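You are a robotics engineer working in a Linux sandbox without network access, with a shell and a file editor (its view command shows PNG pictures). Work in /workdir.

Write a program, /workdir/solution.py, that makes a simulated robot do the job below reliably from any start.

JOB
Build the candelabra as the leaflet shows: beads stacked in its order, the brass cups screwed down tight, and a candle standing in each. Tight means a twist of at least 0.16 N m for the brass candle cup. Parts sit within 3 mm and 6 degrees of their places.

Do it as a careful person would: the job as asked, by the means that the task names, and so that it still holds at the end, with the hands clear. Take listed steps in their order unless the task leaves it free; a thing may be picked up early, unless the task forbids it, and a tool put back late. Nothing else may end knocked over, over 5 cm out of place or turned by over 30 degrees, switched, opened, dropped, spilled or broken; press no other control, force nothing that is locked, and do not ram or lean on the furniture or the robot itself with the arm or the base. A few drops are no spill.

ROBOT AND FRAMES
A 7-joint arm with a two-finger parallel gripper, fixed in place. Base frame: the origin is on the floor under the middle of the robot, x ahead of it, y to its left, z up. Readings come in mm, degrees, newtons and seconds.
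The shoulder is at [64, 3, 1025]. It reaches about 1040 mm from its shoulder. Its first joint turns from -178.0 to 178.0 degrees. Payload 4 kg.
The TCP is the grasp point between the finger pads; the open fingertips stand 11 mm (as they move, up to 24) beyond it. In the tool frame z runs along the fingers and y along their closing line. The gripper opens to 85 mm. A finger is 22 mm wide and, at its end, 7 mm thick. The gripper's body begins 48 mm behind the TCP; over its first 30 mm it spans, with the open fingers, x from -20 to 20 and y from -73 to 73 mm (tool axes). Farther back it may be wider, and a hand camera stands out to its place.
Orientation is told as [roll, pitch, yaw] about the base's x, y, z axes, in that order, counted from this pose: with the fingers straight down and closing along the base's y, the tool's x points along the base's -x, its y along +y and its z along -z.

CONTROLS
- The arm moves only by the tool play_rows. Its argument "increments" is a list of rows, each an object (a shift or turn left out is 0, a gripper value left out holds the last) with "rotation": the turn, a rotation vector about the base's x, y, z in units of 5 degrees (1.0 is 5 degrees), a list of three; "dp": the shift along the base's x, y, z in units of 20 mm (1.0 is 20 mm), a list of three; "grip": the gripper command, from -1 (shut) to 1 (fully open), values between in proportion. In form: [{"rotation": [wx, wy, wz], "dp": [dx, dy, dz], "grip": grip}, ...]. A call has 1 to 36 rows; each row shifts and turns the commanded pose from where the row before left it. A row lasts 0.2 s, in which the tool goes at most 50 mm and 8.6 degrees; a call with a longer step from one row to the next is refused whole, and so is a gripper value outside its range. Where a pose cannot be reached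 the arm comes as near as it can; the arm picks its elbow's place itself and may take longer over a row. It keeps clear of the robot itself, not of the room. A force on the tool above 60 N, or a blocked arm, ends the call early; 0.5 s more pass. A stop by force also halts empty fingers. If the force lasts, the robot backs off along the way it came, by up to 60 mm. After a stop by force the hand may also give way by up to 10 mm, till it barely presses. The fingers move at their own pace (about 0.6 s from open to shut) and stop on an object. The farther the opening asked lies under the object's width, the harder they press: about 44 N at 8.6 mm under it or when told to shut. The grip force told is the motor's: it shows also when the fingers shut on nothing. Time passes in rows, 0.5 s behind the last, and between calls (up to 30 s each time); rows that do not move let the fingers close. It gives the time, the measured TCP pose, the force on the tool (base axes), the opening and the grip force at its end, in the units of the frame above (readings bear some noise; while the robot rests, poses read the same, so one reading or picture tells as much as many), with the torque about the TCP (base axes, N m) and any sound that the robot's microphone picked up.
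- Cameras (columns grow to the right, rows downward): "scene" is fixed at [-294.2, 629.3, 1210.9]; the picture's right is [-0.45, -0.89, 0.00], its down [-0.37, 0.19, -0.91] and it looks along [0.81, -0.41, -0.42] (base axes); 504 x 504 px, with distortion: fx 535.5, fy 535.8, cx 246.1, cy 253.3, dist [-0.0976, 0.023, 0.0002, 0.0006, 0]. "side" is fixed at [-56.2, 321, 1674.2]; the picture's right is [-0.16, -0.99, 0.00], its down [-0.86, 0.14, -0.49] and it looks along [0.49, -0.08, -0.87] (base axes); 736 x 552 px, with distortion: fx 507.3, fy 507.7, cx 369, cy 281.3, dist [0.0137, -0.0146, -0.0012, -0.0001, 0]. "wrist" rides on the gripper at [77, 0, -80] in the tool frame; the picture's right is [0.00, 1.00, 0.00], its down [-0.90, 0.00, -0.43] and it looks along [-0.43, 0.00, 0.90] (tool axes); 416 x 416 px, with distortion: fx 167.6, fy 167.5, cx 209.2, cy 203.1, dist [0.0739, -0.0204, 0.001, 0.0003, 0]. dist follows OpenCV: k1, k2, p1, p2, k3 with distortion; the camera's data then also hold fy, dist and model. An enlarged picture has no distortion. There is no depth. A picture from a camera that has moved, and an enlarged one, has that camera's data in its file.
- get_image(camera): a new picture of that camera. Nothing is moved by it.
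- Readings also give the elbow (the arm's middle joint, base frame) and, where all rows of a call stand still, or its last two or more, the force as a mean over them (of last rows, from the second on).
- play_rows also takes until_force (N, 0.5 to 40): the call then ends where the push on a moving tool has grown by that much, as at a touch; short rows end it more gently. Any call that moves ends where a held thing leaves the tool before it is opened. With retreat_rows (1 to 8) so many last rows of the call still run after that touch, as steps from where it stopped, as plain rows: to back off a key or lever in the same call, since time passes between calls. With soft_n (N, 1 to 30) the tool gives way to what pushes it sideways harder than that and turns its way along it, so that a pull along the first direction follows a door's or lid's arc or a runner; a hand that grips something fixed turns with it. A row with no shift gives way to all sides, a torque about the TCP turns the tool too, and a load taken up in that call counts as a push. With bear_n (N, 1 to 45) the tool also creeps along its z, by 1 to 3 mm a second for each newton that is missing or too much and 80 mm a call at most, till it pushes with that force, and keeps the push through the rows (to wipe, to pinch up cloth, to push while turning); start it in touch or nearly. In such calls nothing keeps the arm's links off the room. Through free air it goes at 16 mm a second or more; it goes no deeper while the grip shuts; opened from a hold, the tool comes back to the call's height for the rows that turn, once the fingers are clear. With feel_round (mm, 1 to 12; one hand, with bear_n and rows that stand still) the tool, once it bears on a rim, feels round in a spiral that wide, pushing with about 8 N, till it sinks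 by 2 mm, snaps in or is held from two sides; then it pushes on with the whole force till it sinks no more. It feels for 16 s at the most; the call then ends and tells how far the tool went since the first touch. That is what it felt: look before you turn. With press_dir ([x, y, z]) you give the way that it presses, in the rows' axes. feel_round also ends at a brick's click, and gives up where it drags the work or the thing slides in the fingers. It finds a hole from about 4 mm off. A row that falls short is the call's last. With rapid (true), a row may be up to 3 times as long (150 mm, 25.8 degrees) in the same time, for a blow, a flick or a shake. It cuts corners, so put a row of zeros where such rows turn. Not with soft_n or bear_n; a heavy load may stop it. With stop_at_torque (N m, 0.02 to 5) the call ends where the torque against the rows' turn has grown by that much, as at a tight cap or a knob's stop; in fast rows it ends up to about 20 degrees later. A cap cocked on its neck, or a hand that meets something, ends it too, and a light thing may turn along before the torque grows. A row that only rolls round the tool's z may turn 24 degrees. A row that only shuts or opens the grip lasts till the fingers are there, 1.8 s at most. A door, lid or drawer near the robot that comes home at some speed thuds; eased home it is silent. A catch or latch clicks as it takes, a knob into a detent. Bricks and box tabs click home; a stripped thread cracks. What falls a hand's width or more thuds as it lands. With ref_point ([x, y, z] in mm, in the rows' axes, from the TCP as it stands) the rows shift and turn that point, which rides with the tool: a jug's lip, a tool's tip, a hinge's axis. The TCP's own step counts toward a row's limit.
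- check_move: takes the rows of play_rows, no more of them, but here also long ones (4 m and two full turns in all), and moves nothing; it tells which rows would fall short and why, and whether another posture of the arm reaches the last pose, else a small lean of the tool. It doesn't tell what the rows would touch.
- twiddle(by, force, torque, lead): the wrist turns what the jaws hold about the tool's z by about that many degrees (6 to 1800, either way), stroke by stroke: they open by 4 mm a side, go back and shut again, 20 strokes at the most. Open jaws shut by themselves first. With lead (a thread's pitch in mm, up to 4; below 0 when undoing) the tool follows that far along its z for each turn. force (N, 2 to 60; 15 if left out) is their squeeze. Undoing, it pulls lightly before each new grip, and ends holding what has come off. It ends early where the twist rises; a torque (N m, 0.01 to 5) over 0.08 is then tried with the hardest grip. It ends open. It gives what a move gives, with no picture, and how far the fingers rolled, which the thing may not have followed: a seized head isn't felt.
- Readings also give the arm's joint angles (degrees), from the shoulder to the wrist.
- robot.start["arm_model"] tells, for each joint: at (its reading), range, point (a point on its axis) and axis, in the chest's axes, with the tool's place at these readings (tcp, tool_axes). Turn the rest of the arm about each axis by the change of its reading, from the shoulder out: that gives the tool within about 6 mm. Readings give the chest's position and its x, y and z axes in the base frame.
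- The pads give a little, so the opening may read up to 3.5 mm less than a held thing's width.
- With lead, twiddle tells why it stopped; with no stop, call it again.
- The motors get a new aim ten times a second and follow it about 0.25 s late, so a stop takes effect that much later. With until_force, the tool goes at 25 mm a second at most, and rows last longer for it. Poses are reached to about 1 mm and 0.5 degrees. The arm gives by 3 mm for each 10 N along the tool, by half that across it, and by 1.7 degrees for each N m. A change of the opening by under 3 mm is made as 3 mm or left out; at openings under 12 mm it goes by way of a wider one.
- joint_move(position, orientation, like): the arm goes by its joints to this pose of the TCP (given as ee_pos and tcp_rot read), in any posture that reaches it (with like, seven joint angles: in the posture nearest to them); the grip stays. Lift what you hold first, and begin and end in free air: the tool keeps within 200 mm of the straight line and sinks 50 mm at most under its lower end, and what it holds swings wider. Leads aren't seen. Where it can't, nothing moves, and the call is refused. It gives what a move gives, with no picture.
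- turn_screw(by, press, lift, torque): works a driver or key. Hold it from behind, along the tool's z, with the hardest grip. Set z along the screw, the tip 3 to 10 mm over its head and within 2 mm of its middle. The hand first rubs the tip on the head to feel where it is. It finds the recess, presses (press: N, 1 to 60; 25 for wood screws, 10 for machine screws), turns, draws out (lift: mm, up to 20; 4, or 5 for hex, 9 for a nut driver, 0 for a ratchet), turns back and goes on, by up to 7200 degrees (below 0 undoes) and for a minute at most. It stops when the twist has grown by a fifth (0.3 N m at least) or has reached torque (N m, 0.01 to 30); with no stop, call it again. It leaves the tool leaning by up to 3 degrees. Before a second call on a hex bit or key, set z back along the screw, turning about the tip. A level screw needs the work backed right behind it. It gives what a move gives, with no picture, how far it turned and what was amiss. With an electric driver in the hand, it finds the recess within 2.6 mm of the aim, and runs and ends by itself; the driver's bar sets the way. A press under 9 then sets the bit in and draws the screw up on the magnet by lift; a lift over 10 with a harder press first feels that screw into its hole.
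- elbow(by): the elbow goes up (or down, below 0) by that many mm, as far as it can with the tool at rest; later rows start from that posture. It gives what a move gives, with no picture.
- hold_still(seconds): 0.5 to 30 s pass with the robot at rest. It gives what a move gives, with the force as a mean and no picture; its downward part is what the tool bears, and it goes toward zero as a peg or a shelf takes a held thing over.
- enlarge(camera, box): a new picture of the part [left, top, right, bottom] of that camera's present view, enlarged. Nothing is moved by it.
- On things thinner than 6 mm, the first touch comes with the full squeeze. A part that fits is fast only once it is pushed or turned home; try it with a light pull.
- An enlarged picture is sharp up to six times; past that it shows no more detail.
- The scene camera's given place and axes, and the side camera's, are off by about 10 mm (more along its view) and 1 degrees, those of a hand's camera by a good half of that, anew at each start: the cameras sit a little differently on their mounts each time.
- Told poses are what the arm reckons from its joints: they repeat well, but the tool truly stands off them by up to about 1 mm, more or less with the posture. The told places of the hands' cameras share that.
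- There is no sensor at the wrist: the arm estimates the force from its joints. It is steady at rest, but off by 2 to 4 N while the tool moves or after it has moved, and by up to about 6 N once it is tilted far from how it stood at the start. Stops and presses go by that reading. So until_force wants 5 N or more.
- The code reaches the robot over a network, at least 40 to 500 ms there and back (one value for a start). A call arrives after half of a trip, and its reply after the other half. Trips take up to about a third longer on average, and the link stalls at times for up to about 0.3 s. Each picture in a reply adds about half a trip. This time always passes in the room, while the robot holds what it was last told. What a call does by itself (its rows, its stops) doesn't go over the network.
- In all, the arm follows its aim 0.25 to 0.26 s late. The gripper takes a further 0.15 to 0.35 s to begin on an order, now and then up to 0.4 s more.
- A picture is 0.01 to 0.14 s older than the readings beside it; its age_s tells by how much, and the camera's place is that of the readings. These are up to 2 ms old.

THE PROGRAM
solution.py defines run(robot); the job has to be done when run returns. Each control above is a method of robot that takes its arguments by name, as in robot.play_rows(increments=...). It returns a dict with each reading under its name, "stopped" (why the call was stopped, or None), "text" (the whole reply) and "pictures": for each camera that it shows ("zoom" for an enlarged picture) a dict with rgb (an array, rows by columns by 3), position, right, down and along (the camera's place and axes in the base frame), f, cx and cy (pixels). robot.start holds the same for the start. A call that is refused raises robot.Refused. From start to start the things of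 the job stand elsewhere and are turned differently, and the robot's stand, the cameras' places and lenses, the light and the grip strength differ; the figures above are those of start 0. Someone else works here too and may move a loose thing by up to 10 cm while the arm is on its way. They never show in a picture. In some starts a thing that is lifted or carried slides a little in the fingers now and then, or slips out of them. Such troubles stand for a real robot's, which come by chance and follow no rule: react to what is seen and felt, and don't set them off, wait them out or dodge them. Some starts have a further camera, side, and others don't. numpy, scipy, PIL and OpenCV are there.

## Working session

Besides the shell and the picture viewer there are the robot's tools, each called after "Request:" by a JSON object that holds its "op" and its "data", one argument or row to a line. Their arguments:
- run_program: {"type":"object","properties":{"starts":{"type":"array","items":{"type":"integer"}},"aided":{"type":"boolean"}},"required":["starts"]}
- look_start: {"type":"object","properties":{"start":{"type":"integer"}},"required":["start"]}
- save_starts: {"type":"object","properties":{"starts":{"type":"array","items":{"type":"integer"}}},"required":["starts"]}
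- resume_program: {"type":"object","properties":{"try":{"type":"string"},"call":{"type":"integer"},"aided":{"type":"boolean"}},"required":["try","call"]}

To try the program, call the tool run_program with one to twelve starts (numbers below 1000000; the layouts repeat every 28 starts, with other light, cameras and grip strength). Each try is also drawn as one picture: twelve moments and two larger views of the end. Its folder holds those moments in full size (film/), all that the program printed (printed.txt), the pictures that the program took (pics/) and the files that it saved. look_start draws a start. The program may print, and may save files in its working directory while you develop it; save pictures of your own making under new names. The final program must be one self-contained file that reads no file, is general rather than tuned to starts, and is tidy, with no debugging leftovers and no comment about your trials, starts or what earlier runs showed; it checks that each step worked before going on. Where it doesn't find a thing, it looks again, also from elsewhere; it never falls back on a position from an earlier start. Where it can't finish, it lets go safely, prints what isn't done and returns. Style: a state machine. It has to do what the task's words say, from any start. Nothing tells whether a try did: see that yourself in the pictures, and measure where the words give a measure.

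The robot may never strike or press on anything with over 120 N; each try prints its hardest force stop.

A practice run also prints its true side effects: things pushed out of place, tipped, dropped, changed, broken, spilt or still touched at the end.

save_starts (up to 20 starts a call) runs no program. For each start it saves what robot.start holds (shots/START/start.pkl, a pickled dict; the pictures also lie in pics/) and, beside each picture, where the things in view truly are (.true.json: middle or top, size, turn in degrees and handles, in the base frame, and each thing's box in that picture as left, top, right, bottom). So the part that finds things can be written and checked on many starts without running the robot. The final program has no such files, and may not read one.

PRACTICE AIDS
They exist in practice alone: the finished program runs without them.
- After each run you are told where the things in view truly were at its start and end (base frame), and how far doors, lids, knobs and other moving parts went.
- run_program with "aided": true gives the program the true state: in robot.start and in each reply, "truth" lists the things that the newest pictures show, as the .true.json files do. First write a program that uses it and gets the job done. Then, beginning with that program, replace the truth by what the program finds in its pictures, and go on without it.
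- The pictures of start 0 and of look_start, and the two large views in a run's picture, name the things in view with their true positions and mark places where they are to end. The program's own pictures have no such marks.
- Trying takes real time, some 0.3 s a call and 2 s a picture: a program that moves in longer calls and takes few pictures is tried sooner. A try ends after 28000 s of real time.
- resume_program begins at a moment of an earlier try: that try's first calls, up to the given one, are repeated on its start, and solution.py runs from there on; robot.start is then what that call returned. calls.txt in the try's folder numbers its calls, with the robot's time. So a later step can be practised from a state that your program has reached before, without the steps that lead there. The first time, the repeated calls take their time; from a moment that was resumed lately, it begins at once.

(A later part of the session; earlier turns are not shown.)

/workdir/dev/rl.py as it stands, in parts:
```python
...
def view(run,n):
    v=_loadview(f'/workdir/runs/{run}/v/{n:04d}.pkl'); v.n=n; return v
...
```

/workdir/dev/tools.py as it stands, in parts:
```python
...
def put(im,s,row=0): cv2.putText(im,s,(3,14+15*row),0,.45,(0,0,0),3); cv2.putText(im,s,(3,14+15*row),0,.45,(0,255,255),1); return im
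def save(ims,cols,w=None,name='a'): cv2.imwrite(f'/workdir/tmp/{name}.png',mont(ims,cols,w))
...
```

```bash
cd /workdir; cat src/h_base.py; cat dev/rl.py; cat dev/tools.py; cat dev/lg.sh
```

```text
# ----------------------------------------------------------------------------- the base and the camera's mount

ENOUGH_MATCHES = 15


def features(image, mask):
    """The places and descriptors of the SIFT features in an image that runs from 0 to 1."""
    sift = cv2.SIFT_create(contrastThreshold=0.03, enable_precise_upscale=True)
    keys, looks = sift.detectAndCompute(np.uint8(255 * np.clip(image, 0, 1)), np.uint8(mask))
    return np.array([key.pt for key in keys]).reshape(-1, 2), looks


def flat_matches(first, second, tolerance):
    """The indices of those features of two images that match and lie on one plane."""
    none = np.zeros((2, 0), int)
    if min(len(first[0]), len(second[0])) < ENOUGH_MATCHES:
        return none
    pairs = np.array([(a.queryIdx, a.trainIdx) for a, b in cv2.BFMatcher().knnMatch(first[1], second[1], k=2)
                      if a.distance < 0.75 * b.distance], int).reshape(-1, 2)
    pairs = pairs[np.unique(pairs[:, 1], return_index=True)[1]]
    if len(pairs) < ENOUGH_MATCHES:
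        return none
    _, agree = cv2.findHomography(first[0][pairs[:, 0]], second[0][pairs[:, 1]], cv2.RANSAC, tolerance)
    return pairs[agree.ravel() > 0].T if agree.sum() >= ENOUGH_MATCHES else none


def most_likely(misses, count):
    """The unknowns that keep themselves and misses(x) small, all in standard deviations; outliers count little."""
    return least_squares(lambda x: np.r_[2 * np.arcsinh(misses(x) / 2), x], np.zeros(count)).x


def laid_on(chart, view):
    """The view's brightness laid on the chart, and which cells it sees."""
    pixels = view.project(chart.points)
    grey = view.rgb.mean(-1, dtype=np.float32)
    return sample(grey / np.percentile(grey, 99), pixels), view.sees(pixels)


def flecks(view, base, margin):
    """The features on and round the base's top: their cells, descriptors and pixels in the view."""
    chart = Chart(base, BASE_SIZE[0] / 2 + margin, 0.6)
    image, seen = laid_on(chart, view)
    cells, looks = features(image, seen & on_base(base.local(chart.points), margin))
    return cells, looks, view.project(chart.point(cells))


def calibrate(views, base, ruler=None):
    """Find the camera's mount and the plane of the base's top, which make its flecks fall on each other.

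    ruler holds the feet of the outer rods as the views now place them; their true distance is known.
    Each view may stand a little off its told pose; the views are left at their best poses.
    """
    found = [flecks(view, base, 25.0) for view in views]
    anchor = max(found, key=lambda own: sum(flat_matches(own, other, 1.2).size for other in found if other is not own))
    pixels = np.full((len(views), len(anchor[0]), 2), np.nan)
    for row, own in zip(pixels, found):
        mine, theirs = flat_matches(own, anchor, 1.2)
        row[theirs] = own[2][mine]
    pixels = pixels[:, np.isfinite(pixels[..., 0]).sum(0) >= 3]
    if ruler is not None:
        pixels = np.concatenate([[view.project(ruler) for view in views], pixels], 1)
    seen = np.isfinite(pixels[..., 0])
    if (seen.sum(1) >= 25).sum() < 4:
        raise Trouble("the base's pattern isn't seen well enough")
    scale = np.r_[[8.0] * 3, [0.02] * 3, 20, 0.2, 0.2, ([0.4] * 3 + [0.06 * DEG] * 3) * len(views)]

    def arrange(x):
        x = x * scale
        mount = Pose().nudged(x[:6])
        for view, error in zip(views, x[9:].reshape(-1, 6)):
            view.pose = (view.told @ mount).nudged(error)
        return mount, base.nudged(np.r_[0, 0, x[6:9], 0])

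    def misses(x):
        top = arrange(x)[1]
        points = np.nanmean([view.on_plane(own, top.p, top.axis) for view, own in zip(views, pixels)], 0)
        stretch = 0.0 if ruler is None else norm(points[0] - points[1]) - (RODS["medium"][0] - RODS["short"][0])
        return np.r_[([view.project(points) for view in views] - pixels)[seen].ravel() / 0.25, stretch / 0.1]

    return arrange(most_likely(misses, len(scale)))


def fit_base(views, top):
    """The pose of the base in the plane of top, from its bare rods."""
    chart = Chart(top, 180, 1.0)
    rough, _ = chart.best_row(chart.column(views, "brass", (30, 45, 60, 70)), RODS["medium"][0], 4.0,
                              np.arange(-15, 15.1, 0.75) * DEG)
    guesses = [rough @ Pose(R=turn(UP * yaw)) for yaw in (0, np.pi)]
    fit = best_fit(ROD_SET, "brass", guesses, views, lambda guess: stiffness(guess, 50, 0.05, 0.02 * DEG, 1), reach=3.0)
    if fit.support < 0.4:
        raise Trouble("the rods aren't seen")
    return fit.pose


def outer_feet(views, base):
    """Where the two outer rods stand on the base, each measured by itself."""
    prior = stiffness(base, 50, 0.01, 1e-5, 1e-5)
    return np.array([refine(Solid(piece), "brass", base, views, (1.5, 1, 1, 0.8), prior).pose.apply([place, 0, 0])
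                     for piece, (place, _) in zip(ROD_SET.pieces, RODS.values()) if place])


class Pattern:
    """The flecks on the base's top, by which one picture tells where the base is."""

    def __init__(self, views, base):
        chart = Chart(base, BASE_SIZE[0] / 2, 0.6)
        layers = np.ma.array([np.ma.array(image, mask=~seen) for image, seen in (laid_on(chart, v) for v in views)])
        self.flecks = features(np.ma.median(layers, 0).filled(0), on_base(base.local(chart.points), -2))
        self.points, self.base = base.local(chart.point(self.flecks[0])), base

    def locate(self, views, base, margin, slack):
        """The base's pose, sought within margin of this one; slack is how far it may have risen, in mm."""
        sights = []
        for view in views:
            own = flecks(view, base, margin)
            mine, theirs = flat_matches(own, self.flecks, 1.5)
            if len(mine):
                sights.append((view, own[2][mine], self.points[theirs]))
        if not sights:
            return None
        scale = np.array([100, 100, slack, slack / 500, slack / 500, 1])

        def misses(x):
            pose = base.nudged(x * scale)
            return np.concatenate([(view.project(pose.apply(points)) - pixels).ravel() / 0.5
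                                   for view, pixels, points in sights])

        return base.nudged(most_likely(misses, 6) * scale)
"""load things from a dev run"""
from tools import *
exec(open('/workdir/dev/hook.py').read().split('def _hook')[0])
def views(run,tag=''):
    for f in sorted(glob.glob(f'/workdir/runs/{run}/v/*.pkl')):
        v=_U(open(f,'rb')).load()
        if v.tag.startswith(tag): v.rgb=cv2.imdecode(v.rgb,1); v.n=int(f[-8:-4]); yield v
def view(run,n):
    v=_loadview(f'/workdir/runs/{run}/v/{n:04d}.pkl'); v.n=n; return v
def snap(run,n,name=''):
    f=sorted(glob.glob(f'/workdir/runs/{run}/s/{n:04d}_{name}*.pkl'))[0]
    return _U(open(f,'rb')).load()[0]
def things(v):
    t=v.truth
    if isinstance(t,dict): t=t.get('things',t)
    return t or []
_l0=_loadview
def _loadview(path):
    if not os.path.exists(path):
        import re; k=re.search(r'runs/([^/]+)/v/(\d+)',path)
        path=f'/workdir/runs/{k[1]}/v/{k[2]}.pkl' if k else CUR[0]+path[-11:]
    return _l0(path)
CUR=['']
import sys,glob,pickle,time,json,os
sys.path.insert(0,'/workdir/tmp')
from mont import mont
for _f in sorted(glob.glob('/workdir/src/*.py')): exec(compile(open(_f).read(),_f,'exec'))
np.set_printoptions(precision=2,suppress=True,linewidth=200)
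def draw(view,shape,pose,creases=False,im=None,k=1,normals=False):
    if im is None: im=cv2.resize(view.rgb[:,:,::-1].copy(),None,fx=k,fy=k,interpolation=cv2.INTER_CUBIC)
    P,N,K=model_edges(shape,pose,view,1.5,creases)
    for p,n,kk in zip((view.project(P)+.5)*k-.5,N,K):
        if abs(p).max()>1e4: continue
        cv2.circle(im,(int(p[0]*16),int(p[1]*16)),10,[(0,255,0),(255,255,0),(255,0,255)][kk],-1,cv2.LINE_AA,4)
        if normals: cv2.line(im,tuple(p.astype(int)),tuple((p+8*n).astype(int)),(255,255,255))
    return im
def put(im,s,row=0): cv2.putText(im,s,(3,14+15*row),0,.45,(0,0,0),3); cv2.putText(im,s,(3,14+15*row),0,.45,(0,255,255),1); return im
def save(ims,cols,w=None,name='a'): cv2.imwrite(f'/workdir/tmp/{name}.png',mont(ims,cols,w))
def hmount(h): return Pose(h[:3],turn(np.radians(h[3:])))
#!/bin/bash
# lg.sh run from to : compact log lines between call numbers
awk -v a=$2 -v b=$3 '/^#/{n=substr($1,2)+0} n>=a&&n<=b' /workdir/runs/$1/log.txt | grep -v "cpu\| picture " | sed -e "s/{'mean force[^}]*}//; s/play_rows //; s/ M=\[[^]]*\]//; s/stopped in row/row/; s/{'stopped': //" | cut -c1-${4:-190}
```

```bash
cd /workdir; ls runs/035_start104; cat > dev/t37.py <<'E'
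from rl import *
run='035_start104'
vs=[view(run,n) for n in (3,5,7,9,10,12,13,15,16,18,19,21,22,24,25,27,28)]
ims=[put(v.rgb[:,:,::-1].copy(),str(v.n)) for v in vs if not v.enlarged]
save(ims,4,416)
print([ (v.n,v.rgb.shape) for v in vs])
E
cd dev && python t37.py
```

```text
calls.txt
film
film.png
log.txt
pics
printed.txt
s
solution.py
v
[(3, (416, 416, 3)), (5, (416, 416, 3)), (7, (416, 416, 3)), (9, (416, 416, 3)), (10, (416, 416, 3)), (12, (416, 416, 3)), (13, (416, 416, 3)), (15, (416, 416, 3)), (16, (416, 416, 3)), (18, (416, 416, 3)), (19, (416, 416, 3)), (21, (416, 416, 3)), (22, (416, 416, 3)), (24, (416, 416, 3)), (25, (416, 416, 3)), (27, (416, 416, 3)), (28, (416, 416, 3))]
```

View /workdir/tmp/a.png

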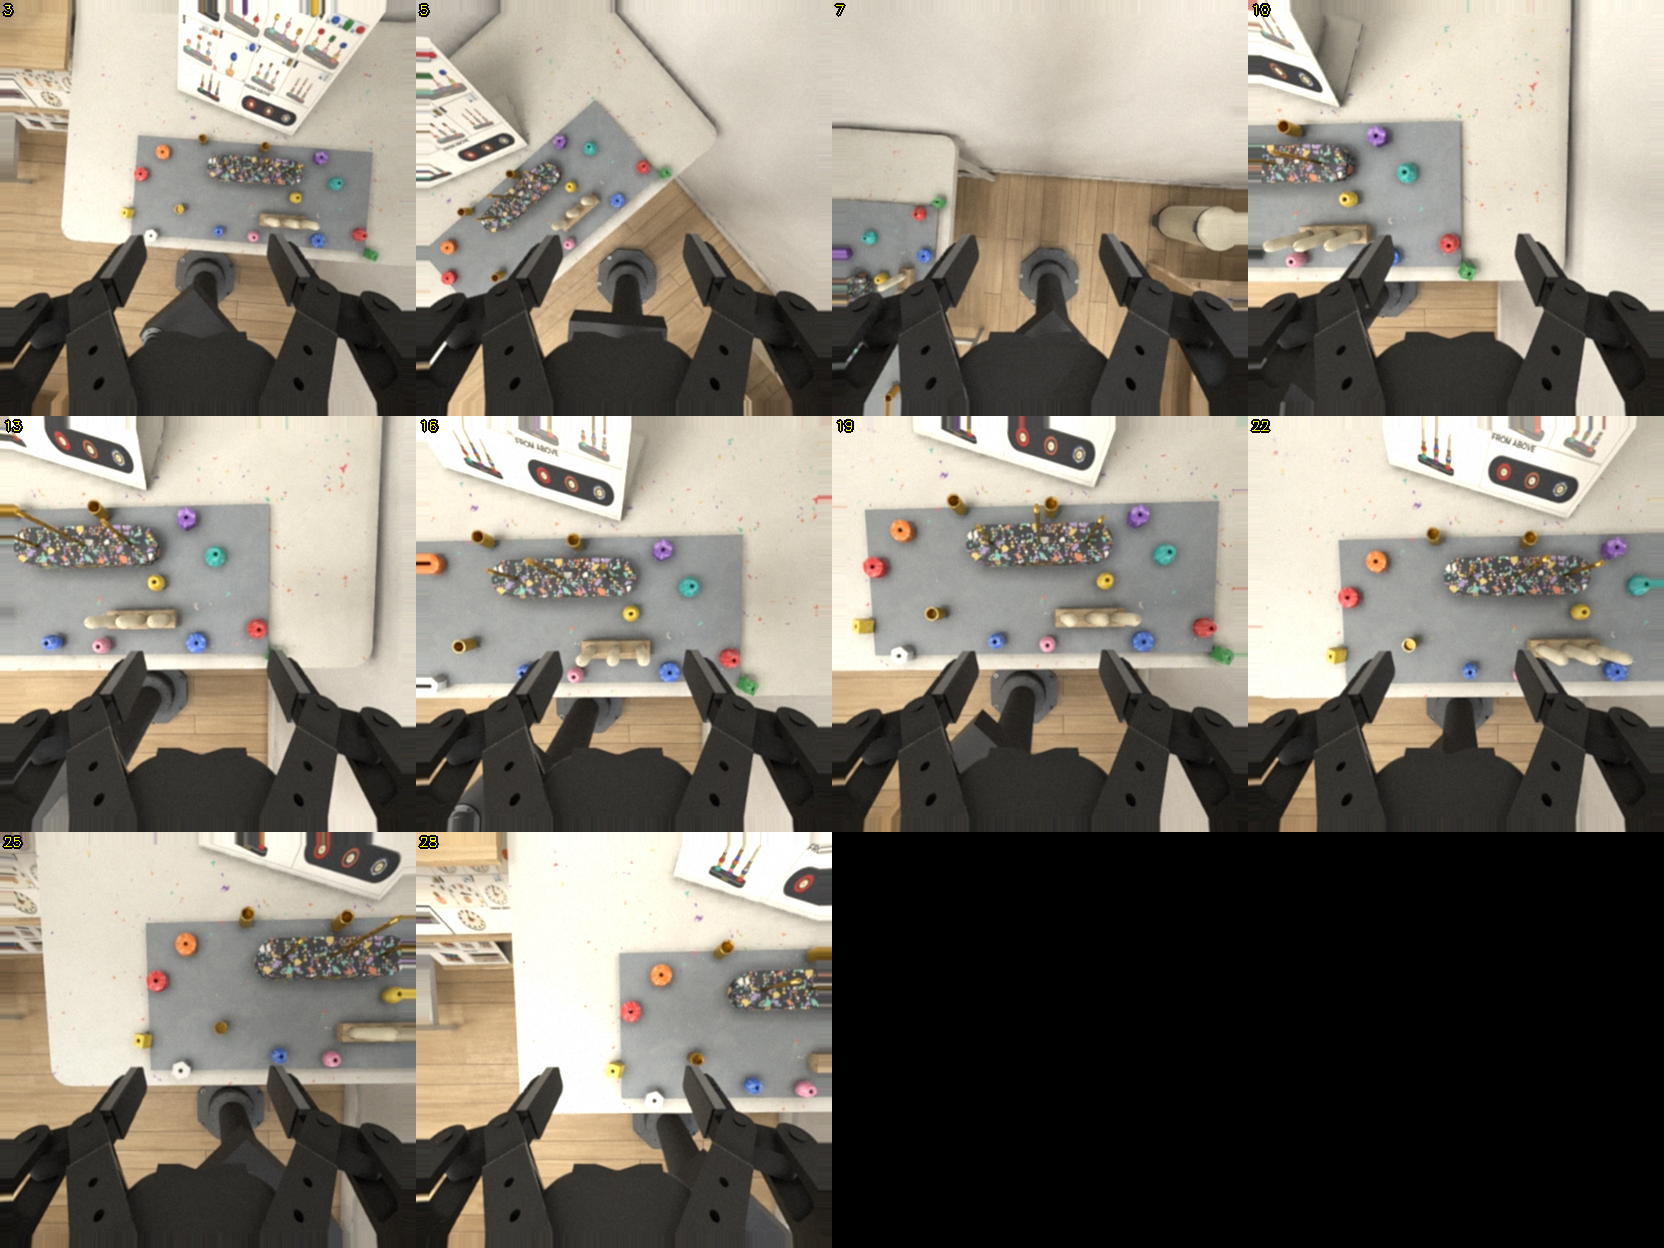

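```bash
cd /workdir; cat src/g_world.py; cat src/e_arm.py; cat src/b_kit.py
```

```text
# ----------------------------------------------------------------------------- what stands on the table

@dataclass(eq=False)
class Part:
    name: str
    shape: Shape
    colour: str
    pose: Pose = None       # where it was last seen; None while it is held or lost
    trust: float = 0.0      # how much of its outline was seen there
    placed: bool = False


def slab(size, depth, step=5.0):
    """Points on the top and the sides of a block whose top is centred on the origin."""
    points = grid(spaced(-size[0] / 2, size[0] / 2, step), spaced(-size[1] / 2, size[1] / 2, step),
                  spaced(-depth, 0, step))
    return points[(points[:, 2] == 0) | (abs(points[:, :2]) == np.array(size) / 2).any(1)]


def on_base(points, margin=0.0):
    """Which of these points (in the base's own frame) lie within its rounded outline."""
    straight = (BASE_SIZE[0] - BASE_SIZE[1]) / 2
    return np.hypot(np.maximum(abs(points[..., 0]) - straight, 0), points[..., 1]) < BASE_SIZE[1] / 2 + margin


class World:
    """The poses of the things: of a part's centre, else of a top's middle. The mat's y points away from the robot."""

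    def __init__(self):
        self.mat = self.base = self.rack = self.leaflet = None
        self.parts = [Part(f"{colour} {name}", BEADS[name], colour) for _, colour, name in THREADING]
        self.parts += [Part("cup", CUP, "gold") for _ in RODS] + [Part("candle", CANDLE, "wax") for _ in RODS]

    def tip(self, rod):
        return self.base @ Pose([RODS[rod][0], 0, RODS[rod][1]])

    def floor(self, points, margin=0.0):
        """The height of the mat or the table under these points."""
        over_mat = (abs(self.mat.local(points)[..., :2]) < np.array(MAT_SIZE) / 2 + margin).all(-1)
        return self.mat.p[2] - MAT_THICKNESS * ~over_mat

    def ground(self, points):
        """The height of what a loose part would lie on at these points."""
        local = self.base.local(points)
        return np.where(on_base(local), points[..., 2] - local[..., 2] / self.base.axis[2], self.floor(points))

    def level_with(self, part):
        """Take the floor's height from a part that stands flat on it; the arm's reckoning varies with its posture."""
        foot = part.pose.apply(part.shape.corners)[:, 2].min()
        gap = foot - self.floor(part.pose.p)
        if abs(part.pose.axis[2]) > np.cos(3 * DEG) and abs(gap) < 2.5 and part.shape is not CANDLE:
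            self.mat = self.mat.shifted(UP * (part.pose.p[2] - part.shape.top - self.floor(part.pose.p)))

    def rack_places(self):
        return [self.rack @ Pose([k * RACK_PITCH, 0, -RACK_DEPTH - CANDLE.bottom]) for k in (-1, 0, 1)]

    def in_rack(self, points):
        if not self.rack:
            return np.zeros(points.shape[:-1], bool)
        local = self.rack.local(points)
        return (abs(local[..., :2]) < np.array(RACK_SIZE) / 2).all(-1) & (local[..., 2] < 3)

    def obstacles(self, without=None):
        clouds = [part.pose.apply(part.shape.skin) for part in self.parts if part.pose and part is not without]
        if self.base:
            block = grid(spaced(-155, 155, 5), spaced(-40, 40, 5), [0, -8, -16, -24])
            block = block[on_base(block, 1.5) & ((block[:, 2] == 0) | ~on_base(block, -4))]
            clouds += [self.base.apply(block)] + [self.tip(rod).apply(ring(4, -depth, 5)) for rod in RODS
                                                  for depth in spaced(0, RODS[rod][1], 4)]
        if self.rack:
            clouds.append(self.rack.apply(slab(RACK_SIZE, RACK_HEIGHT)))
        if self.leaflet:
            clouds.append(self.leaflet.apply(slab(LEAFLET_SIZE, 0.0, 10.0)))
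        return np.concatenate(clouds + [np.zeros((0, 3))])


class Room:
    """Tells how far the hand stays from everything else; load is a held part's corners in the tool frame."""

    def __init__(self, world, without=None, load=None):
        self.world, self.points, self.load = world, world.obstacles(without), load

    def clearance(self, tool, opening):
        low, high = hand_boxes(opening)
        if self.load is not None:
            low, high = np.r_[low, [self.load.min(0)]], np.r_[high, [self.load.max(0)]]
        corners = tool.apply(box_corners(low, high))
        near = self.points[((self.points > corners.min(0) - 30) & (self.points < corners.max(0) + 30)).all(1)]
        return min(30.0, self.headroom(corners) + 4, TABLE_REACH - abs(self.world.mat.local(corners)[:, 0]).max(),
                   box_distance(tool.local(near), low, high))

    def headroom(self, points):
        """How far the points stay above the mat and the table."""
        return (points[:, 2] - self.world.floor(points, 3.0)).min()

    def off_the_floor(self, tool, opening, gap):
        """The pose, raised if need be so that the hand stays gap above the floor."""
        return tool.shifted(UP * max(0, gap - self.headroom(tool.apply(box_corners(*hand_boxes(opening))))))

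    def gripping(self, tool, width, opening):
        """The clearance while the jaws go between these two openings; the fingertips may skim the floor."""
        if self.headroom(tool.apply(box_corners(*hand_boxes(width)))) < 1.0:
            return 0.0
        return min(self.clearance(tool, opening), self.clearance(tool, width))

    def blocking(self, eye, point):
        """How many points of other things lie about the line of sight from eye to point."""
        way = unit(eye - point)
        along = (self.points - point) @ way
        return np.sum((along > 15) & (norm(self.points - point - along[:, None] * way) < 18))

# ----------------------------------------------------------------------------- the arm and its hand

TOOL_DOWN = np.diag([-1.0, 1.0, -1.0])
CAMERA_LEAN = 25.48 * DEG
CAMERA = Pose([76.95, 0, -79.6], np.array([[0, 1, 0], [-np.cos(CAMERA_LEAN), 0, -np.sin(CAMERA_LEAN)],
                                           [-np.sin(CAMERA_LEAN), 0, np.cos(CAMERA_LEAN)]]).T)
FULL_OPENING = 85.0
BODY_REACH = 280.0      # how near the wrist may come to the middle of the robot
FELL_SHORT = "the move fell short"


def fingertip(opening):
    """How far the fingertips stand beyond the TCP."""
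    return np.sqrt(57.5 ** 2 - (opening / 2 - 5.5) ** 2) - 33


@functools.lru_cache(256)
def hand_boxes(opening):
    """The low and the high corners of the hand's boxes in the tool frame.

    The first eight are the fingers, and the last three lie behind the camera.
    """
    inner, tip = opening / 2, fingertip(opening)
    finger = [((-11, inner, tip - 38), (11, inner + 7.5, tip)),
              ((-8, inner + 7, tip - 38), (8, inner + 14, tip - 6)),
              ((-14, inner - 1, tip - 55), (14, inner + 32, tip - 38)),
              ((-20, min(inner, 10), -102), (20, max(inner + 32, 56 + 0.2 * opening), tip - 55 - 0.12 * opening))]
    mirrored = [((a[0], -b[1], a[2]), (b[0], -a[1], b[2])) for a, b in finger]
    body = [((-20, -40, -102), (20, 40, -48)),
            ((-55, -19, -126), (-28, 19, -79)),
            ((-42, -42, -320), (42, 42, -100)),
            ((62, -15, -120), (100, 15, -78)),
            ((30, -46, -170), (80, 46, -108))]
    return np.array(finger + mirrored + body, float).transpose(1, 0, 2)


def box_corners(low, high):
    return np.where(BOX_CORNERS[:, None], high, low).reshape(-1, 3)


def box_distance(points, low, high):
    """How near the points come to the boxes."""
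    return norm(np.maximum(np.maximum(low - points[:, None], points[:, None] - high), 0)).min(initial=np.inf)


def tool_rotation(camera_side, lean=0.0):
    """The tool pointing down with its camera toward camera_side, then leaned so that the camera rises."""
    return turn(UP * (camera_side - np.pi)) @ TOOL_DOWN @ turn(Y_AXIS * lean)


def aimed(R, point, distance):
    """The tool pose with this rotation from which the camera sees point at that distance, clear of the fingers."""
    camera = Pose(R=R) @ CAMERA
    return Pose(point - distance * camera.R @ unit([0, -0.12, 1]) - camera.p, R)


class Trouble(Exception):
    """A step did not go as planned."""


class Arm:
    """Moves and readings, and a model of what the arm can reach with its elbow up."""

    def __init__(self, robot):
        self.robot = robot
        start, model = robot.start, robot.start["arm_model"]
        points = np.array(model["point"])
        self.shoulder = np.array(start["chest position"]) + [points[0, 0], points[0, 1], points[1, 2]]
        self.upper, self.lower = norm(points[3] - points[1]), norm(points[5] - points[3])
        self.hand = norm(model["tcp"] - points[5])
        self.lens = start["pictures"]["wrist"]
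        self.camera, self.camera_offsets = CAMERA, []     # the camera in the tool frame, as it is told
        self.mount, self.balance = Pose(), np.ones(3)
        self.read(start)

    def read(self, reply):
        """Take over a reply's readings; aim is the commanded pose, tool the measured one."""
        turned = Rotation.from_euler("xyz", reply["tcp_rot"], degrees=True).as_matrix()
        self.aim = self.tool = Pose(reply["ee_pos"], turned @ TOOL_DOWN)
        self.joints = np.array(reply["joint angles"]) * DEG
        self.opening, self.squeeze = reply["grip_width"], reply["gripper_force"]
        self.moment = np.array(reply["moment"])
        return reply

    def posture(self, tool):
        """The joint angles for this pose, or None where the wrist is out of reach."""
        wrist = tool.p - self.hand * tool.axis - self.shoulder
        span = norm(wrist)
        if not 270 < span < self.upper + self.lower - 8 or norm((wrist + self.shoulder)[:2]) < BODY_REACH:
            return None
        elbow = np.arccos((span ** 2 - self.upper ** 2 - self.lower ** 2) / (2 * self.upper * self.lower))
        lift = np.arctan2(norm(wrist[:2]), wrist[2]) - np.arctan2(
            self.lower * np.sin(elbow), self.upper + self.lower * np.cos(elbow))
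        M = (turn(UP * azimuth(wrist)) @ turn(Y_AXIS * (lift + elbow))).T @ tool.R
        return np.array([azimuth(wrist), lift, 0, elbow, -np.arctan2(M[1, 2], M[0, 2]),
                         np.arccos(np.clip(M[2, 2], -1, 1)), -np.arctan2(-M[2, 1], M[2, 0])])

    def reaches(self, tool, roll=142 * DEG):
        q = self.posture(tool)
        return (q is not None and q[1] > -12 * DEG and abs(q[4]) < 90 * DEG
                and 15 * DEG < q[5] < 110 * DEG and abs(q[6]) < roll)

    def within_reach(self, tool):
        """This pose, leaned toward or away from the robot as little as it takes; None if that is no help."""
        hinge = np.cross(unit((tool.p - self.shoulder) * [1, 1, 0]), UP)
        for degrees in sorted(range(-40, 41), key=abs):
            leaned = Pose(tool.p, turn(hinge * degrees * DEG) @ tool.R)
            if self.reaches(leaned, np.pi):
                return leaned
        return None

    def coordinates(self, tool, roll=0.0):
        """Position, lean (two values) and a spin that doesn't wrap within the last joint's range."""
        lean = swing(-UP, tool.axis)
        facing = azimuth(tool.p - self.shoulder - self.hand * tool.axis) + roll
        return np.r_[tool.p, turn_vector(lean)[:2], facing + wrap(azimuth(lean.T @ tool.R[:, 0]) - facing)]

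    def leg(self, a, b):
        """The poses from coordinates a to b, or None where one is out of reach."""
        count = int(max(norm(b[:3] - a[:3]) / 42, (norm(b[3:5] - a[3:5]) + abs(b[5] - a[5])) / (8 * DEG))) + 1
        poses = [self.within_reach(Pose(c[:3], turn([c[3], c[4], 0]) @ tool_rotation(c[5])))
                 for c in np.linspace(a, b, count + 1)[1:]]
        return poses if all(poses) else None

    def route(self, goal, room):
        """The lowest way to goal (up, across, down) on which room(pose), the clearance, is enough."""
        a, b = self.coordinates(self.aim, self.joints[6]), self.coordinates(goal)
        tight = min(room(self.aim), room(goal), 4.0) - 1.5
        wanted = 22.0 if norm(b[:3] - a[:3]) > 40 or norm(b[3:] - a[3:]) > 20 * DEG else tight
        best, best_room = None, tight
        for height in min(a[2], b[2]) + np.arange(0, 400, 25):
            over_a, over_b = (np.r_[c[:2], max(c[2], height), c[3:]] for c in (a, b))
            rise = self.leg(a, over_a) if height > a[2] else []
            sink = self.leg(over_b, b) if height > b[2] else []
            across = self.leg(over_a, over_b)
            if None in (rise, across, sink):
                continue
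            least = min(map(room, (rise or [self.aim])[-1:] + across))
            if least > best_room and all(room(pose) > tight for pose in rise + sink):
                best, best_room = rise + rise[-1:] + across + across[-1:] * bool(sink) + sink, least
                if least >= wanted:
                    break
        if best is None:
            raise Trouble("no free way")
        return best

    def play(self, poses, opening=None, step=45.0, **options):
        """Go through these poses, and set the jaws half way; returns why a stop ended the move early, or None."""
        path = [self.aim]
        for pose in poses:
            offset, start = pose.offset_from(path[-1]), path[-1]
            count = int(max(norm(offset[:3]) / step, norm(offset[3:]) / (8.3 * DEG))) + 1
            path += [start.nudged(offset * (k + 1) / count) for k in range(count)]
        for first in range(1, len(path), 36):
            chunk = [self.aim] + path[first:first + 36]
            offsets = [b.offset_from(a) for a, b in zip(chunk, chunk[1:])]
            rows = [{"dp": (o[:3] / 20).tolist(), "rotation": (o[3:] / (5 * DEG)).tolist()} for o in offsets]
            if opening is not None:
                rows[len(rows) // 2]["grip"] = float(np.clip(2 * opening / FULL_OPENING - 1, -1, 1))
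            reply = self.read(self.robot.play_rows(increments=rows, **options))
            if reply["stopped"]:
                return reply["stopped"]
            if any(key.startswith("out of reach") for key in reply):
                return FELL_SHORT
            miss = self.tool.offset_from(chunk[-1])
            self.aim = chunk[-1].nudged(0.25 * miss) if norm(miss[:3]) < 2.5 else chunk[-1]
        return None

    def follow(self, poses, opening=None, step=25.0):
        """A move through these poses that has to run to its end."""
        stop = self.play(poses, opening, step)
        if stop:
            raise Trouble(stop)

    def move(self, pose, opening=None, step=25.0):
        self.follow([pose], opening, step)

    def settle(self, pose):
        """Move to pose, then make up for what the arm missed it by."""
        self.move(pose, step=12.0)
        miss = pose.offset_from(self.tool)
        if 0.3 < norm(miss[:3]) < 3:
            self.move(self.aim.nudged(miss))

    def touch(self, pose, force, step=4.0):
        """A straight move that ends at a touch; tells whether it did."""
        stop = self.play([pose], step=step, until_force=force)
        if stop and "force" not in stop:
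            raise Trouble(stop)
        return stop is not None

    def travel(self, goal, room, opening=None):
        for _ in range(3):
            self.raise_elbow(35 * DEG)
            stop = self.play(self.route(goal, room), opening)
            if stop is None:
                return
            if stop != FELL_SHORT:
                break
            self.raise_elbow(0.0)
        raise Trouble(stop)

    def raise_elbow(self, slack):
        """Bring the elbow back on top once it has drifted aside by more than slack."""
        if abs(self.joints[2] * np.sin(self.joints[3])) > slack:
            self.read(self.robot.elbow(by=250))

    def jump(self, goal):
        """Go to goal by the joints, in the usual posture; tells whether that was possible."""
        angles = Rotation.from_matrix(goal.R @ TOOL_DOWN).as_euler("xyz", degrees=True)
        try:
            self.read(self.robot.joint_move(position=goal.p.tolist(), orientation=angles.tolist(),
                                            like=(self.posture(goal) / DEG).tolist()))
        except self.robot.Refused:
            return False
        return norm(self.tool.p - goal.p) < 10

    def jaws(self, opening):
        self.play([self.aim], opening)

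    def picture(self, point, radius=None):
        """A wrist picture of what is at point, enlarged to the radius round it if one is given."""
        if radius is None:
            picture = self.robot.get_image(camera="wrist")["pictures"]["wrist"]
        else:
            lens, side = self.lens, self.lens["rgb"].shape[0]
            local = (self.tool @ self.camera @ self.mount).local(point)
            flat = local[:2] / local[2]
            k1, k2 = lens["dist"][:2]
            middle = [lens["cx"], lens["cy"]] + lens["f"] * flat * (1 + k1 * flat @ flat + k2 * (flat @ flat) ** 2)
            half = np.clip(lens["f"] * radius / local[2] * (1 + 0.5 * flat @ flat), side / 12, side / 2)
            middle = np.clip(middle, half, side - half)
            box = np.round(np.r_[middle - half, middle + half]).astype(int).tolist()
            picture = self.robot.enlarge(camera="wrist", box=box)["pictures"]["zoom"]
        view = View(picture, self.mount, self.balance)
        self.camera_offsets.append((self.tool.inverse() @ view.told).offset_from(CAMERA))
        self.camera = CAMERA.nudged(np.median(self.camera_offsets, 0))
        view.tool, view.opening, view.subject = view.told @ self.camera.inverse(), self.opening, point
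        return view


# ----------------------------------------------------------------------------- the kit

class Solid:
    """A rigid thing made of convex pieces, each given by its corners."""

    sides, holes = 0, ()

    def __init__(self, *pieces):
        self.pieces, self.corners = pieces, np.concatenate(pieces)
        self.size = norm(self.corners).max()


class Shape(Solid):
    """A convex part, given by its outline (radius, z) about its bore; sides > 0 makes a prism.

    holes are (radius, z, facing, dark) circles, seen from the end that they face.
    grip_band is the stretch of z where the jaws can take it; flips tells whether its ends are alike.
    rests are the tilts of its bore, in degrees, at which it can lie on a table.
    """

    def __init__(self, outline, grip_band, sides=0, holes=(), flips=True, rests=(0, 90)):
        self.outline = np.array(outline, float)
        self.grip_band, self.sides, self.holes, self.flips, self.rests = grip_band, sides, holes, flips, rests
        self.bottom, self.top = self.outline[0, 1], self.outline[-1, 1]
        self.width = 2 * self.outline[:, 0].max()
        count, phase = (sides, np.pi / sides) if sides else (40, 0.0)
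        self.radius = self.width / 2 / np.cos(phase)
        self.rings = [ring(r / np.cos(phase), z, count, phase) for r, z in self.outline]
        super().__init__(np.concatenate(self.rings))
        self.skin = self.surface(4.0)

    def surface(self, step):
        """Points spread over the surface, as a round body."""
        points = []
        outline = np.r_[[[0, self.bottom]], self.outline * [2 * self.radius / self.width, 1], [[0, self.top]]]
        for a, b in zip(outline, outline[1:]):
            for t in spaced(0, 1, step / norm(b - a))[1:]:
                r, z = a + (b - a) * t
                points.append(ring(r, z, max(1, int(2 * np.pi * r / step))))
        return np.concatenate(points)


def bead_shape(outline, grip_band, sides=0, **more):
    depth = outline[-1][1] - 1.6
    return Shape(outline, grip_band, sides, [(4.6, depth, 1, True), (4.6, -depth, -1, True)], **more)


CONE = bead_shape([(21.2, -12), (22, -11), (22, -3.8), (11, 12)], (-11, -4), flips=False, rests=(0, 90, 125, 180))
BALL = bead_shape([(np.sqrt(17.5 ** 2 - z * z), z) for z in np.linspace(-14, 14, 11)], (-3, 3))
DISC = bead_shape([(21.5, -8), (23, -3.5), (23, 3.5), (21.5, 8)], (-4, 4))
CUBE = bead_shape([(14, -13), (15, -12), (15, 12), (14, 13)], (-12, 12), 4)
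HEXAGON = bead_shape([(18, -10), (19, -9), (19, 9), (18, 10)], (-9, 9), 6)
CUP = Shape([(9, -17), (14.45, -11.5), (14.45, 16.4), (13.8, 17)], (-6, 16),
            holes=[(11.4, 16, 1, False), (11.4, -3.3, 1, False), (4, -17, -1, True)], flips=False, rests=(0, 90, 180))
CANDLE = Shape([(10, -52), (11, -50.5), (11, 42), (8.6, 47), (3.3, 51.5)], (8, 42), flips=False)
CANDLE.skin = np.r_[CANDLE.skin, [[0, 0, 57], [0, 0, 62]]]     # the wick
CUP_DEPTH, THREAD_PITCH = 20.3, 1.25

BEADS = {"cone": CONE, "ball": BALL, "disc": DISC, "cube": CUBE, "hexagon": HEXAGON}

# Each rod's place along the base and its height.
RODS = {"short": (-100.0, 75.0), "medium": (100.0, 93.0), "tall": (0.0, 125.0)}

ROD_SET = Solid(*[np.r_[ring(4, 0, 16), ring(4, height - 1, 16), ring(3.2, height, 16)] + place * X_AXIS
                  for place, height in RODS.values()])

# The leaflet's steps 2 to 6.
THREADING = [
    ("short", "teal", "cone"), ("tall", "purple", "hexagon"), ("medium", "red", "cone"),
    ("short", "yellow", "ball"), ("tall", "pink", "ball"), ("medium", "yellow", "cube"),
    ("short", "red", "disc"), ("tall", "green", "cube"), ("medium", "blue", "disc"),
    ("tall", "orange", "disc"), ("medium", "white", "hexagon"),
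    ("tall", "blue", "ball"),
]

BASE_SIZE, BASE_HEIGHT = (310.0, 80.0), 32.0
MAT_SIZE, MAT_THICKNESS = (800.0, 340.0), 10.0
RACK_SIZE, RACK_HEIGHT, RACK_DEPTH, RACK_PITCH = (162.0, 42.0), 20.0, 16.0, 55.0
LEAFLET_SIZE, LEAFLET_LEAN = (470.0, 330.0), 60 * DEG
TABLE_REACH = 575.0     # the hand keeps within this of the mat's middle, along the mat

# Hue in degrees, its tolerance, the least and the most saturation; white has no hue.
# Gold is brass together with its highlights and shadows.
COLOURS = {
    "red": (358, 9, 0.42, 1), "orange": (22, 9, 0.45, 1), "brass": (39, 13, 0.36, 1), "yellow": (49, 9, 0.40, 1),
    "green": (128, 22, 0.25, 1), "teal": (178, 17, 0.28, 1), "blue": (222, 14, 0.36, 1),
    "purple": (270, 17, 0.25, 1), "pink": (335, 13, 0.20, 1),
    "gold": (46, 18, 0.2, 1), "wax": (46, 15, 0.095, 0.195), "wood": (38, 14, 0.10, 0.36), "white": None,
}
```

```bash
cd /workdir; sed -n 1,75p src/j_plan.py; cat src/c_camera.py
```

```text
# ----------------------------------------------------------------------------- planning views, grasps and placings

HOVER = 20.0          # how far over its way in a part is measured and lined up
RELEASE = 11.0        # how much wider than the part the jaws open to let it go
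LEAST_GAP = 2.0


def viewpoints(arm, room, point, distances, most_slant=50 * DEG, lowest=0.0):
    """The reachable and free tool poses that look down at point, each from the nearest of these distances."""
    outward, poses = azimuth(point - arm.shoulder), []
    tilts = [np.zeros(3)] + [tilt * DEG * heading(outward + way * DEG)
                             for tilt in (20, 38, 55) for way in range(0, 360, 45)]
    for spin, tilt in itertools.product(range(-135, 136, 45), tilts):
        for distance in distances:
            pose = aimed(turn(tilt) @ tool_rotation(outward + spin * DEG), point, distance)
            if (slant(pose, point) < most_slant and pose.p[2] > lowest and arm.reaches(pose)
                    and room.clearance(pose, FULL_OPENING) > 26):
                poses.append(pose)
                break
    if not poses:
        raise Trouble("no place to look from")
    return poses


def slant(tool, point):
    """How far from straight down the camera sees point."""
    return angle_between((tool @ CAMERA).p - point, UP)


def varied(poses, point, count):
    """So many of these poses, turned as differently as they come; the first looks straight down at point."""
    def spread(chosen):
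        rotations = np.array([pose.R for pose in chosen])
        rotations -= rotations.mean(0)
        return np.linalg.det(np.einsum("nij,nik->jk", rotations, rotations) + 0.02 * np.eye(3))

    chosen = [min(poses, key=lambda pose: slant(pose, point))]
    while len(chosen) < min(count, len(poses)):
        chosen.append(max((pose for pose in poses if pose not in chosen), key=lambda pose: spread(chosen + [pose])))
    return chosen


def next_viewpoint(arm, room, point, distance, earlier, surroundings):
    """A handy pose that sees point past its surroundings, from another side than the earlier views."""
    here = arm.coordinates(arm.aim, arm.joints[6])

    def cost(pose):
        eye, change = (pose @ CAMERA).p, arm.coordinates(pose) - here
        apart = min((angle_between(eye - point, view.pose.p - point) for view in earlier), default=np.pi)
        return (abs(change[5]) / 2 + norm(change[3:5]) / 2 + abs(slant(pose, point) - 22 * DEG) * 2
                + norm(eye - point) / 150 + min(surroundings.blocking(eye, point) / 20, 4)
                + max(0, 36 * DEG - apart) * 8)

    return min(viewpoints(arm, room, point, distance * np.array([1, 1.3, 1.7])), key=cost)


@dataclass
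class Site:
    """Where a part is to go: any of these poses, reached along -up; the last stretch, entry, is guided."""

    poses: list
    up: np.ndarray
    entry: float = 0.0


@dataclass
class Placing:
    cost: float
    seat: Pose        # the part at its place
    drop: float       # how far over its place it is let go, since the hand goes no deeper
    stroke: float     # how far the hand can turn clockwise from there



# ----------------------------------------------------------------------------- pictures

class View:
    """One picture with the camera's pose; mount is the correction of that pose."""

    def __init__(self, picture, mount=None, balance=(1, 1, 1)):
        self.rgb = picture["rgb"]
        axes = np.array([picture["right"], picture["down"], picture["along"]], float).T
        self.told = Pose(picture["position"], Rotation.from_matrix(axes).as_matrix())
        self.pose = self.told @ mount if mount else self.told
        self.K = np.array([[picture["f"], 0, picture["cx"]],
                           [0, picture.get("fy", picture["f"]), picture["cy"]], [0, 0, 1.0]])
        self.enlarged = "dist" not in picture
        if not self.enlarged:
            maps = cv2.initUndistortRectifyMap(self.K, np.asarray(picture["dist"], float), None, self.K,
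                                               self.rgb.shape[1::-1], cv2.CV_32FC1)
            self.rgb = cv2.remap(self.rgb, *maps, cv2.INTER_CUBIC, borderMode=cv2.BORDER_REPLICATE)
        self.focal, self.centre = np.diag(self.K)[:2], self.K[:2, 2]
        self.balance = np.float32(balance)
        self.tool = self.opening = self.subject = None
        self._layers = {}

    def project(self, points):
        local = self.pose.local(points)
        return local[..., :2] / np.maximum(local[..., 2:], 1e-3) * self.focal + self.centre

    def scale_at(self, point):
        """Pixels per mm at this point."""
        return self.focal[0] / max(self.pose.local(point)[2], 1.0)

    def rays(self, pixels):
        flat = (np.asarray(pixels, float) - self.centre) / self.focal
        return unit(np.concatenate([flat, np.ones_like(flat[..., :1])], -1) @ self.pose.R.T)

    def on_plane(self, pixels, point, normal=UP):
        rays = self.rays(pixels)
        return self.pose.p + rays * ((point - self.pose.p) @ normal / (rays @ normal))[..., None]

    def inside(self, pixels, margin=2):
        height, width = self.rgb.shape[:2]
        u, v = pixels[..., 0], pixels[..., 1]
        return (u > margin) & (u < width - 1 - margin) & (v > margin) & (v < height - 1 - margin)

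    def sees(self, pixels):
        """Which of these pixels (rows by columns by 2) lie in the picture and beside the hand."""
        return self.inside(pixels, 8) & (sample(self.hand_mask(), pixels) == 0)

    def hand_mask(self):
        """The pixels that the robot's own hand covers."""
        if "hand" not in self._layers:
            mask = np.zeros(self.rgb.shape[:2], np.uint8)
            for low, high in zip(*hand_boxes(self.opening)[:, :-3]):
                corners = self.tool.apply(box_corners(low - 1.5, high + 1.5))
                pixels = np.clip(self.project(corners), -8000, 8000).astype(np.int32)
                cv2.fillConvexPoly(mask, cv2.convexHull(pixels), 1)
            self._layers["hand"] = mask
        return self._layers["hand"]

    def smooth(self):
        """The white-balanced, lightly smoothed picture, from 0 to about 1."""
        if "smooth" not in self._layers:
            image = self.rgb.astype(np.float32) * (self.balance / 255)
            self._layers["smooth"] = cv2.GaussianBlur(image, (0, 0), 0.8)
        return self._layers["smooth"]

    def likeness(self, colour):
        """How well each pixel matches the named colour, from 0 to 1."""
        if colour not in self._layers:
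            hue, saturation, value = cv2.split(cv2.cvtColor(self.smooth(), cv2.COLOR_RGB2HSV))
            if COLOURS[colour] is None:
                match = ramp(saturation, 0.20, 0.12) * ramp(value, 0.35, 0.55)
            else:
                middle, spread, least, most = COLOURS[colour]
                match = (ramp(abs(wrap(hue - middle, 360)), 1.5 * spread, spread) * ramp(value, 0.08, 0.16)
                         * ramp(saturation, 0.7 * least, least) * ramp(saturation, 1.2 * most, most))
            self._layers[colour] = match.astype(np.float32)
        return self._layers[colour]


def sample(image, pixels):
    return cv2.remap(image, pixels.astype(np.float32), None, cv2.INTER_LINEAR)
```

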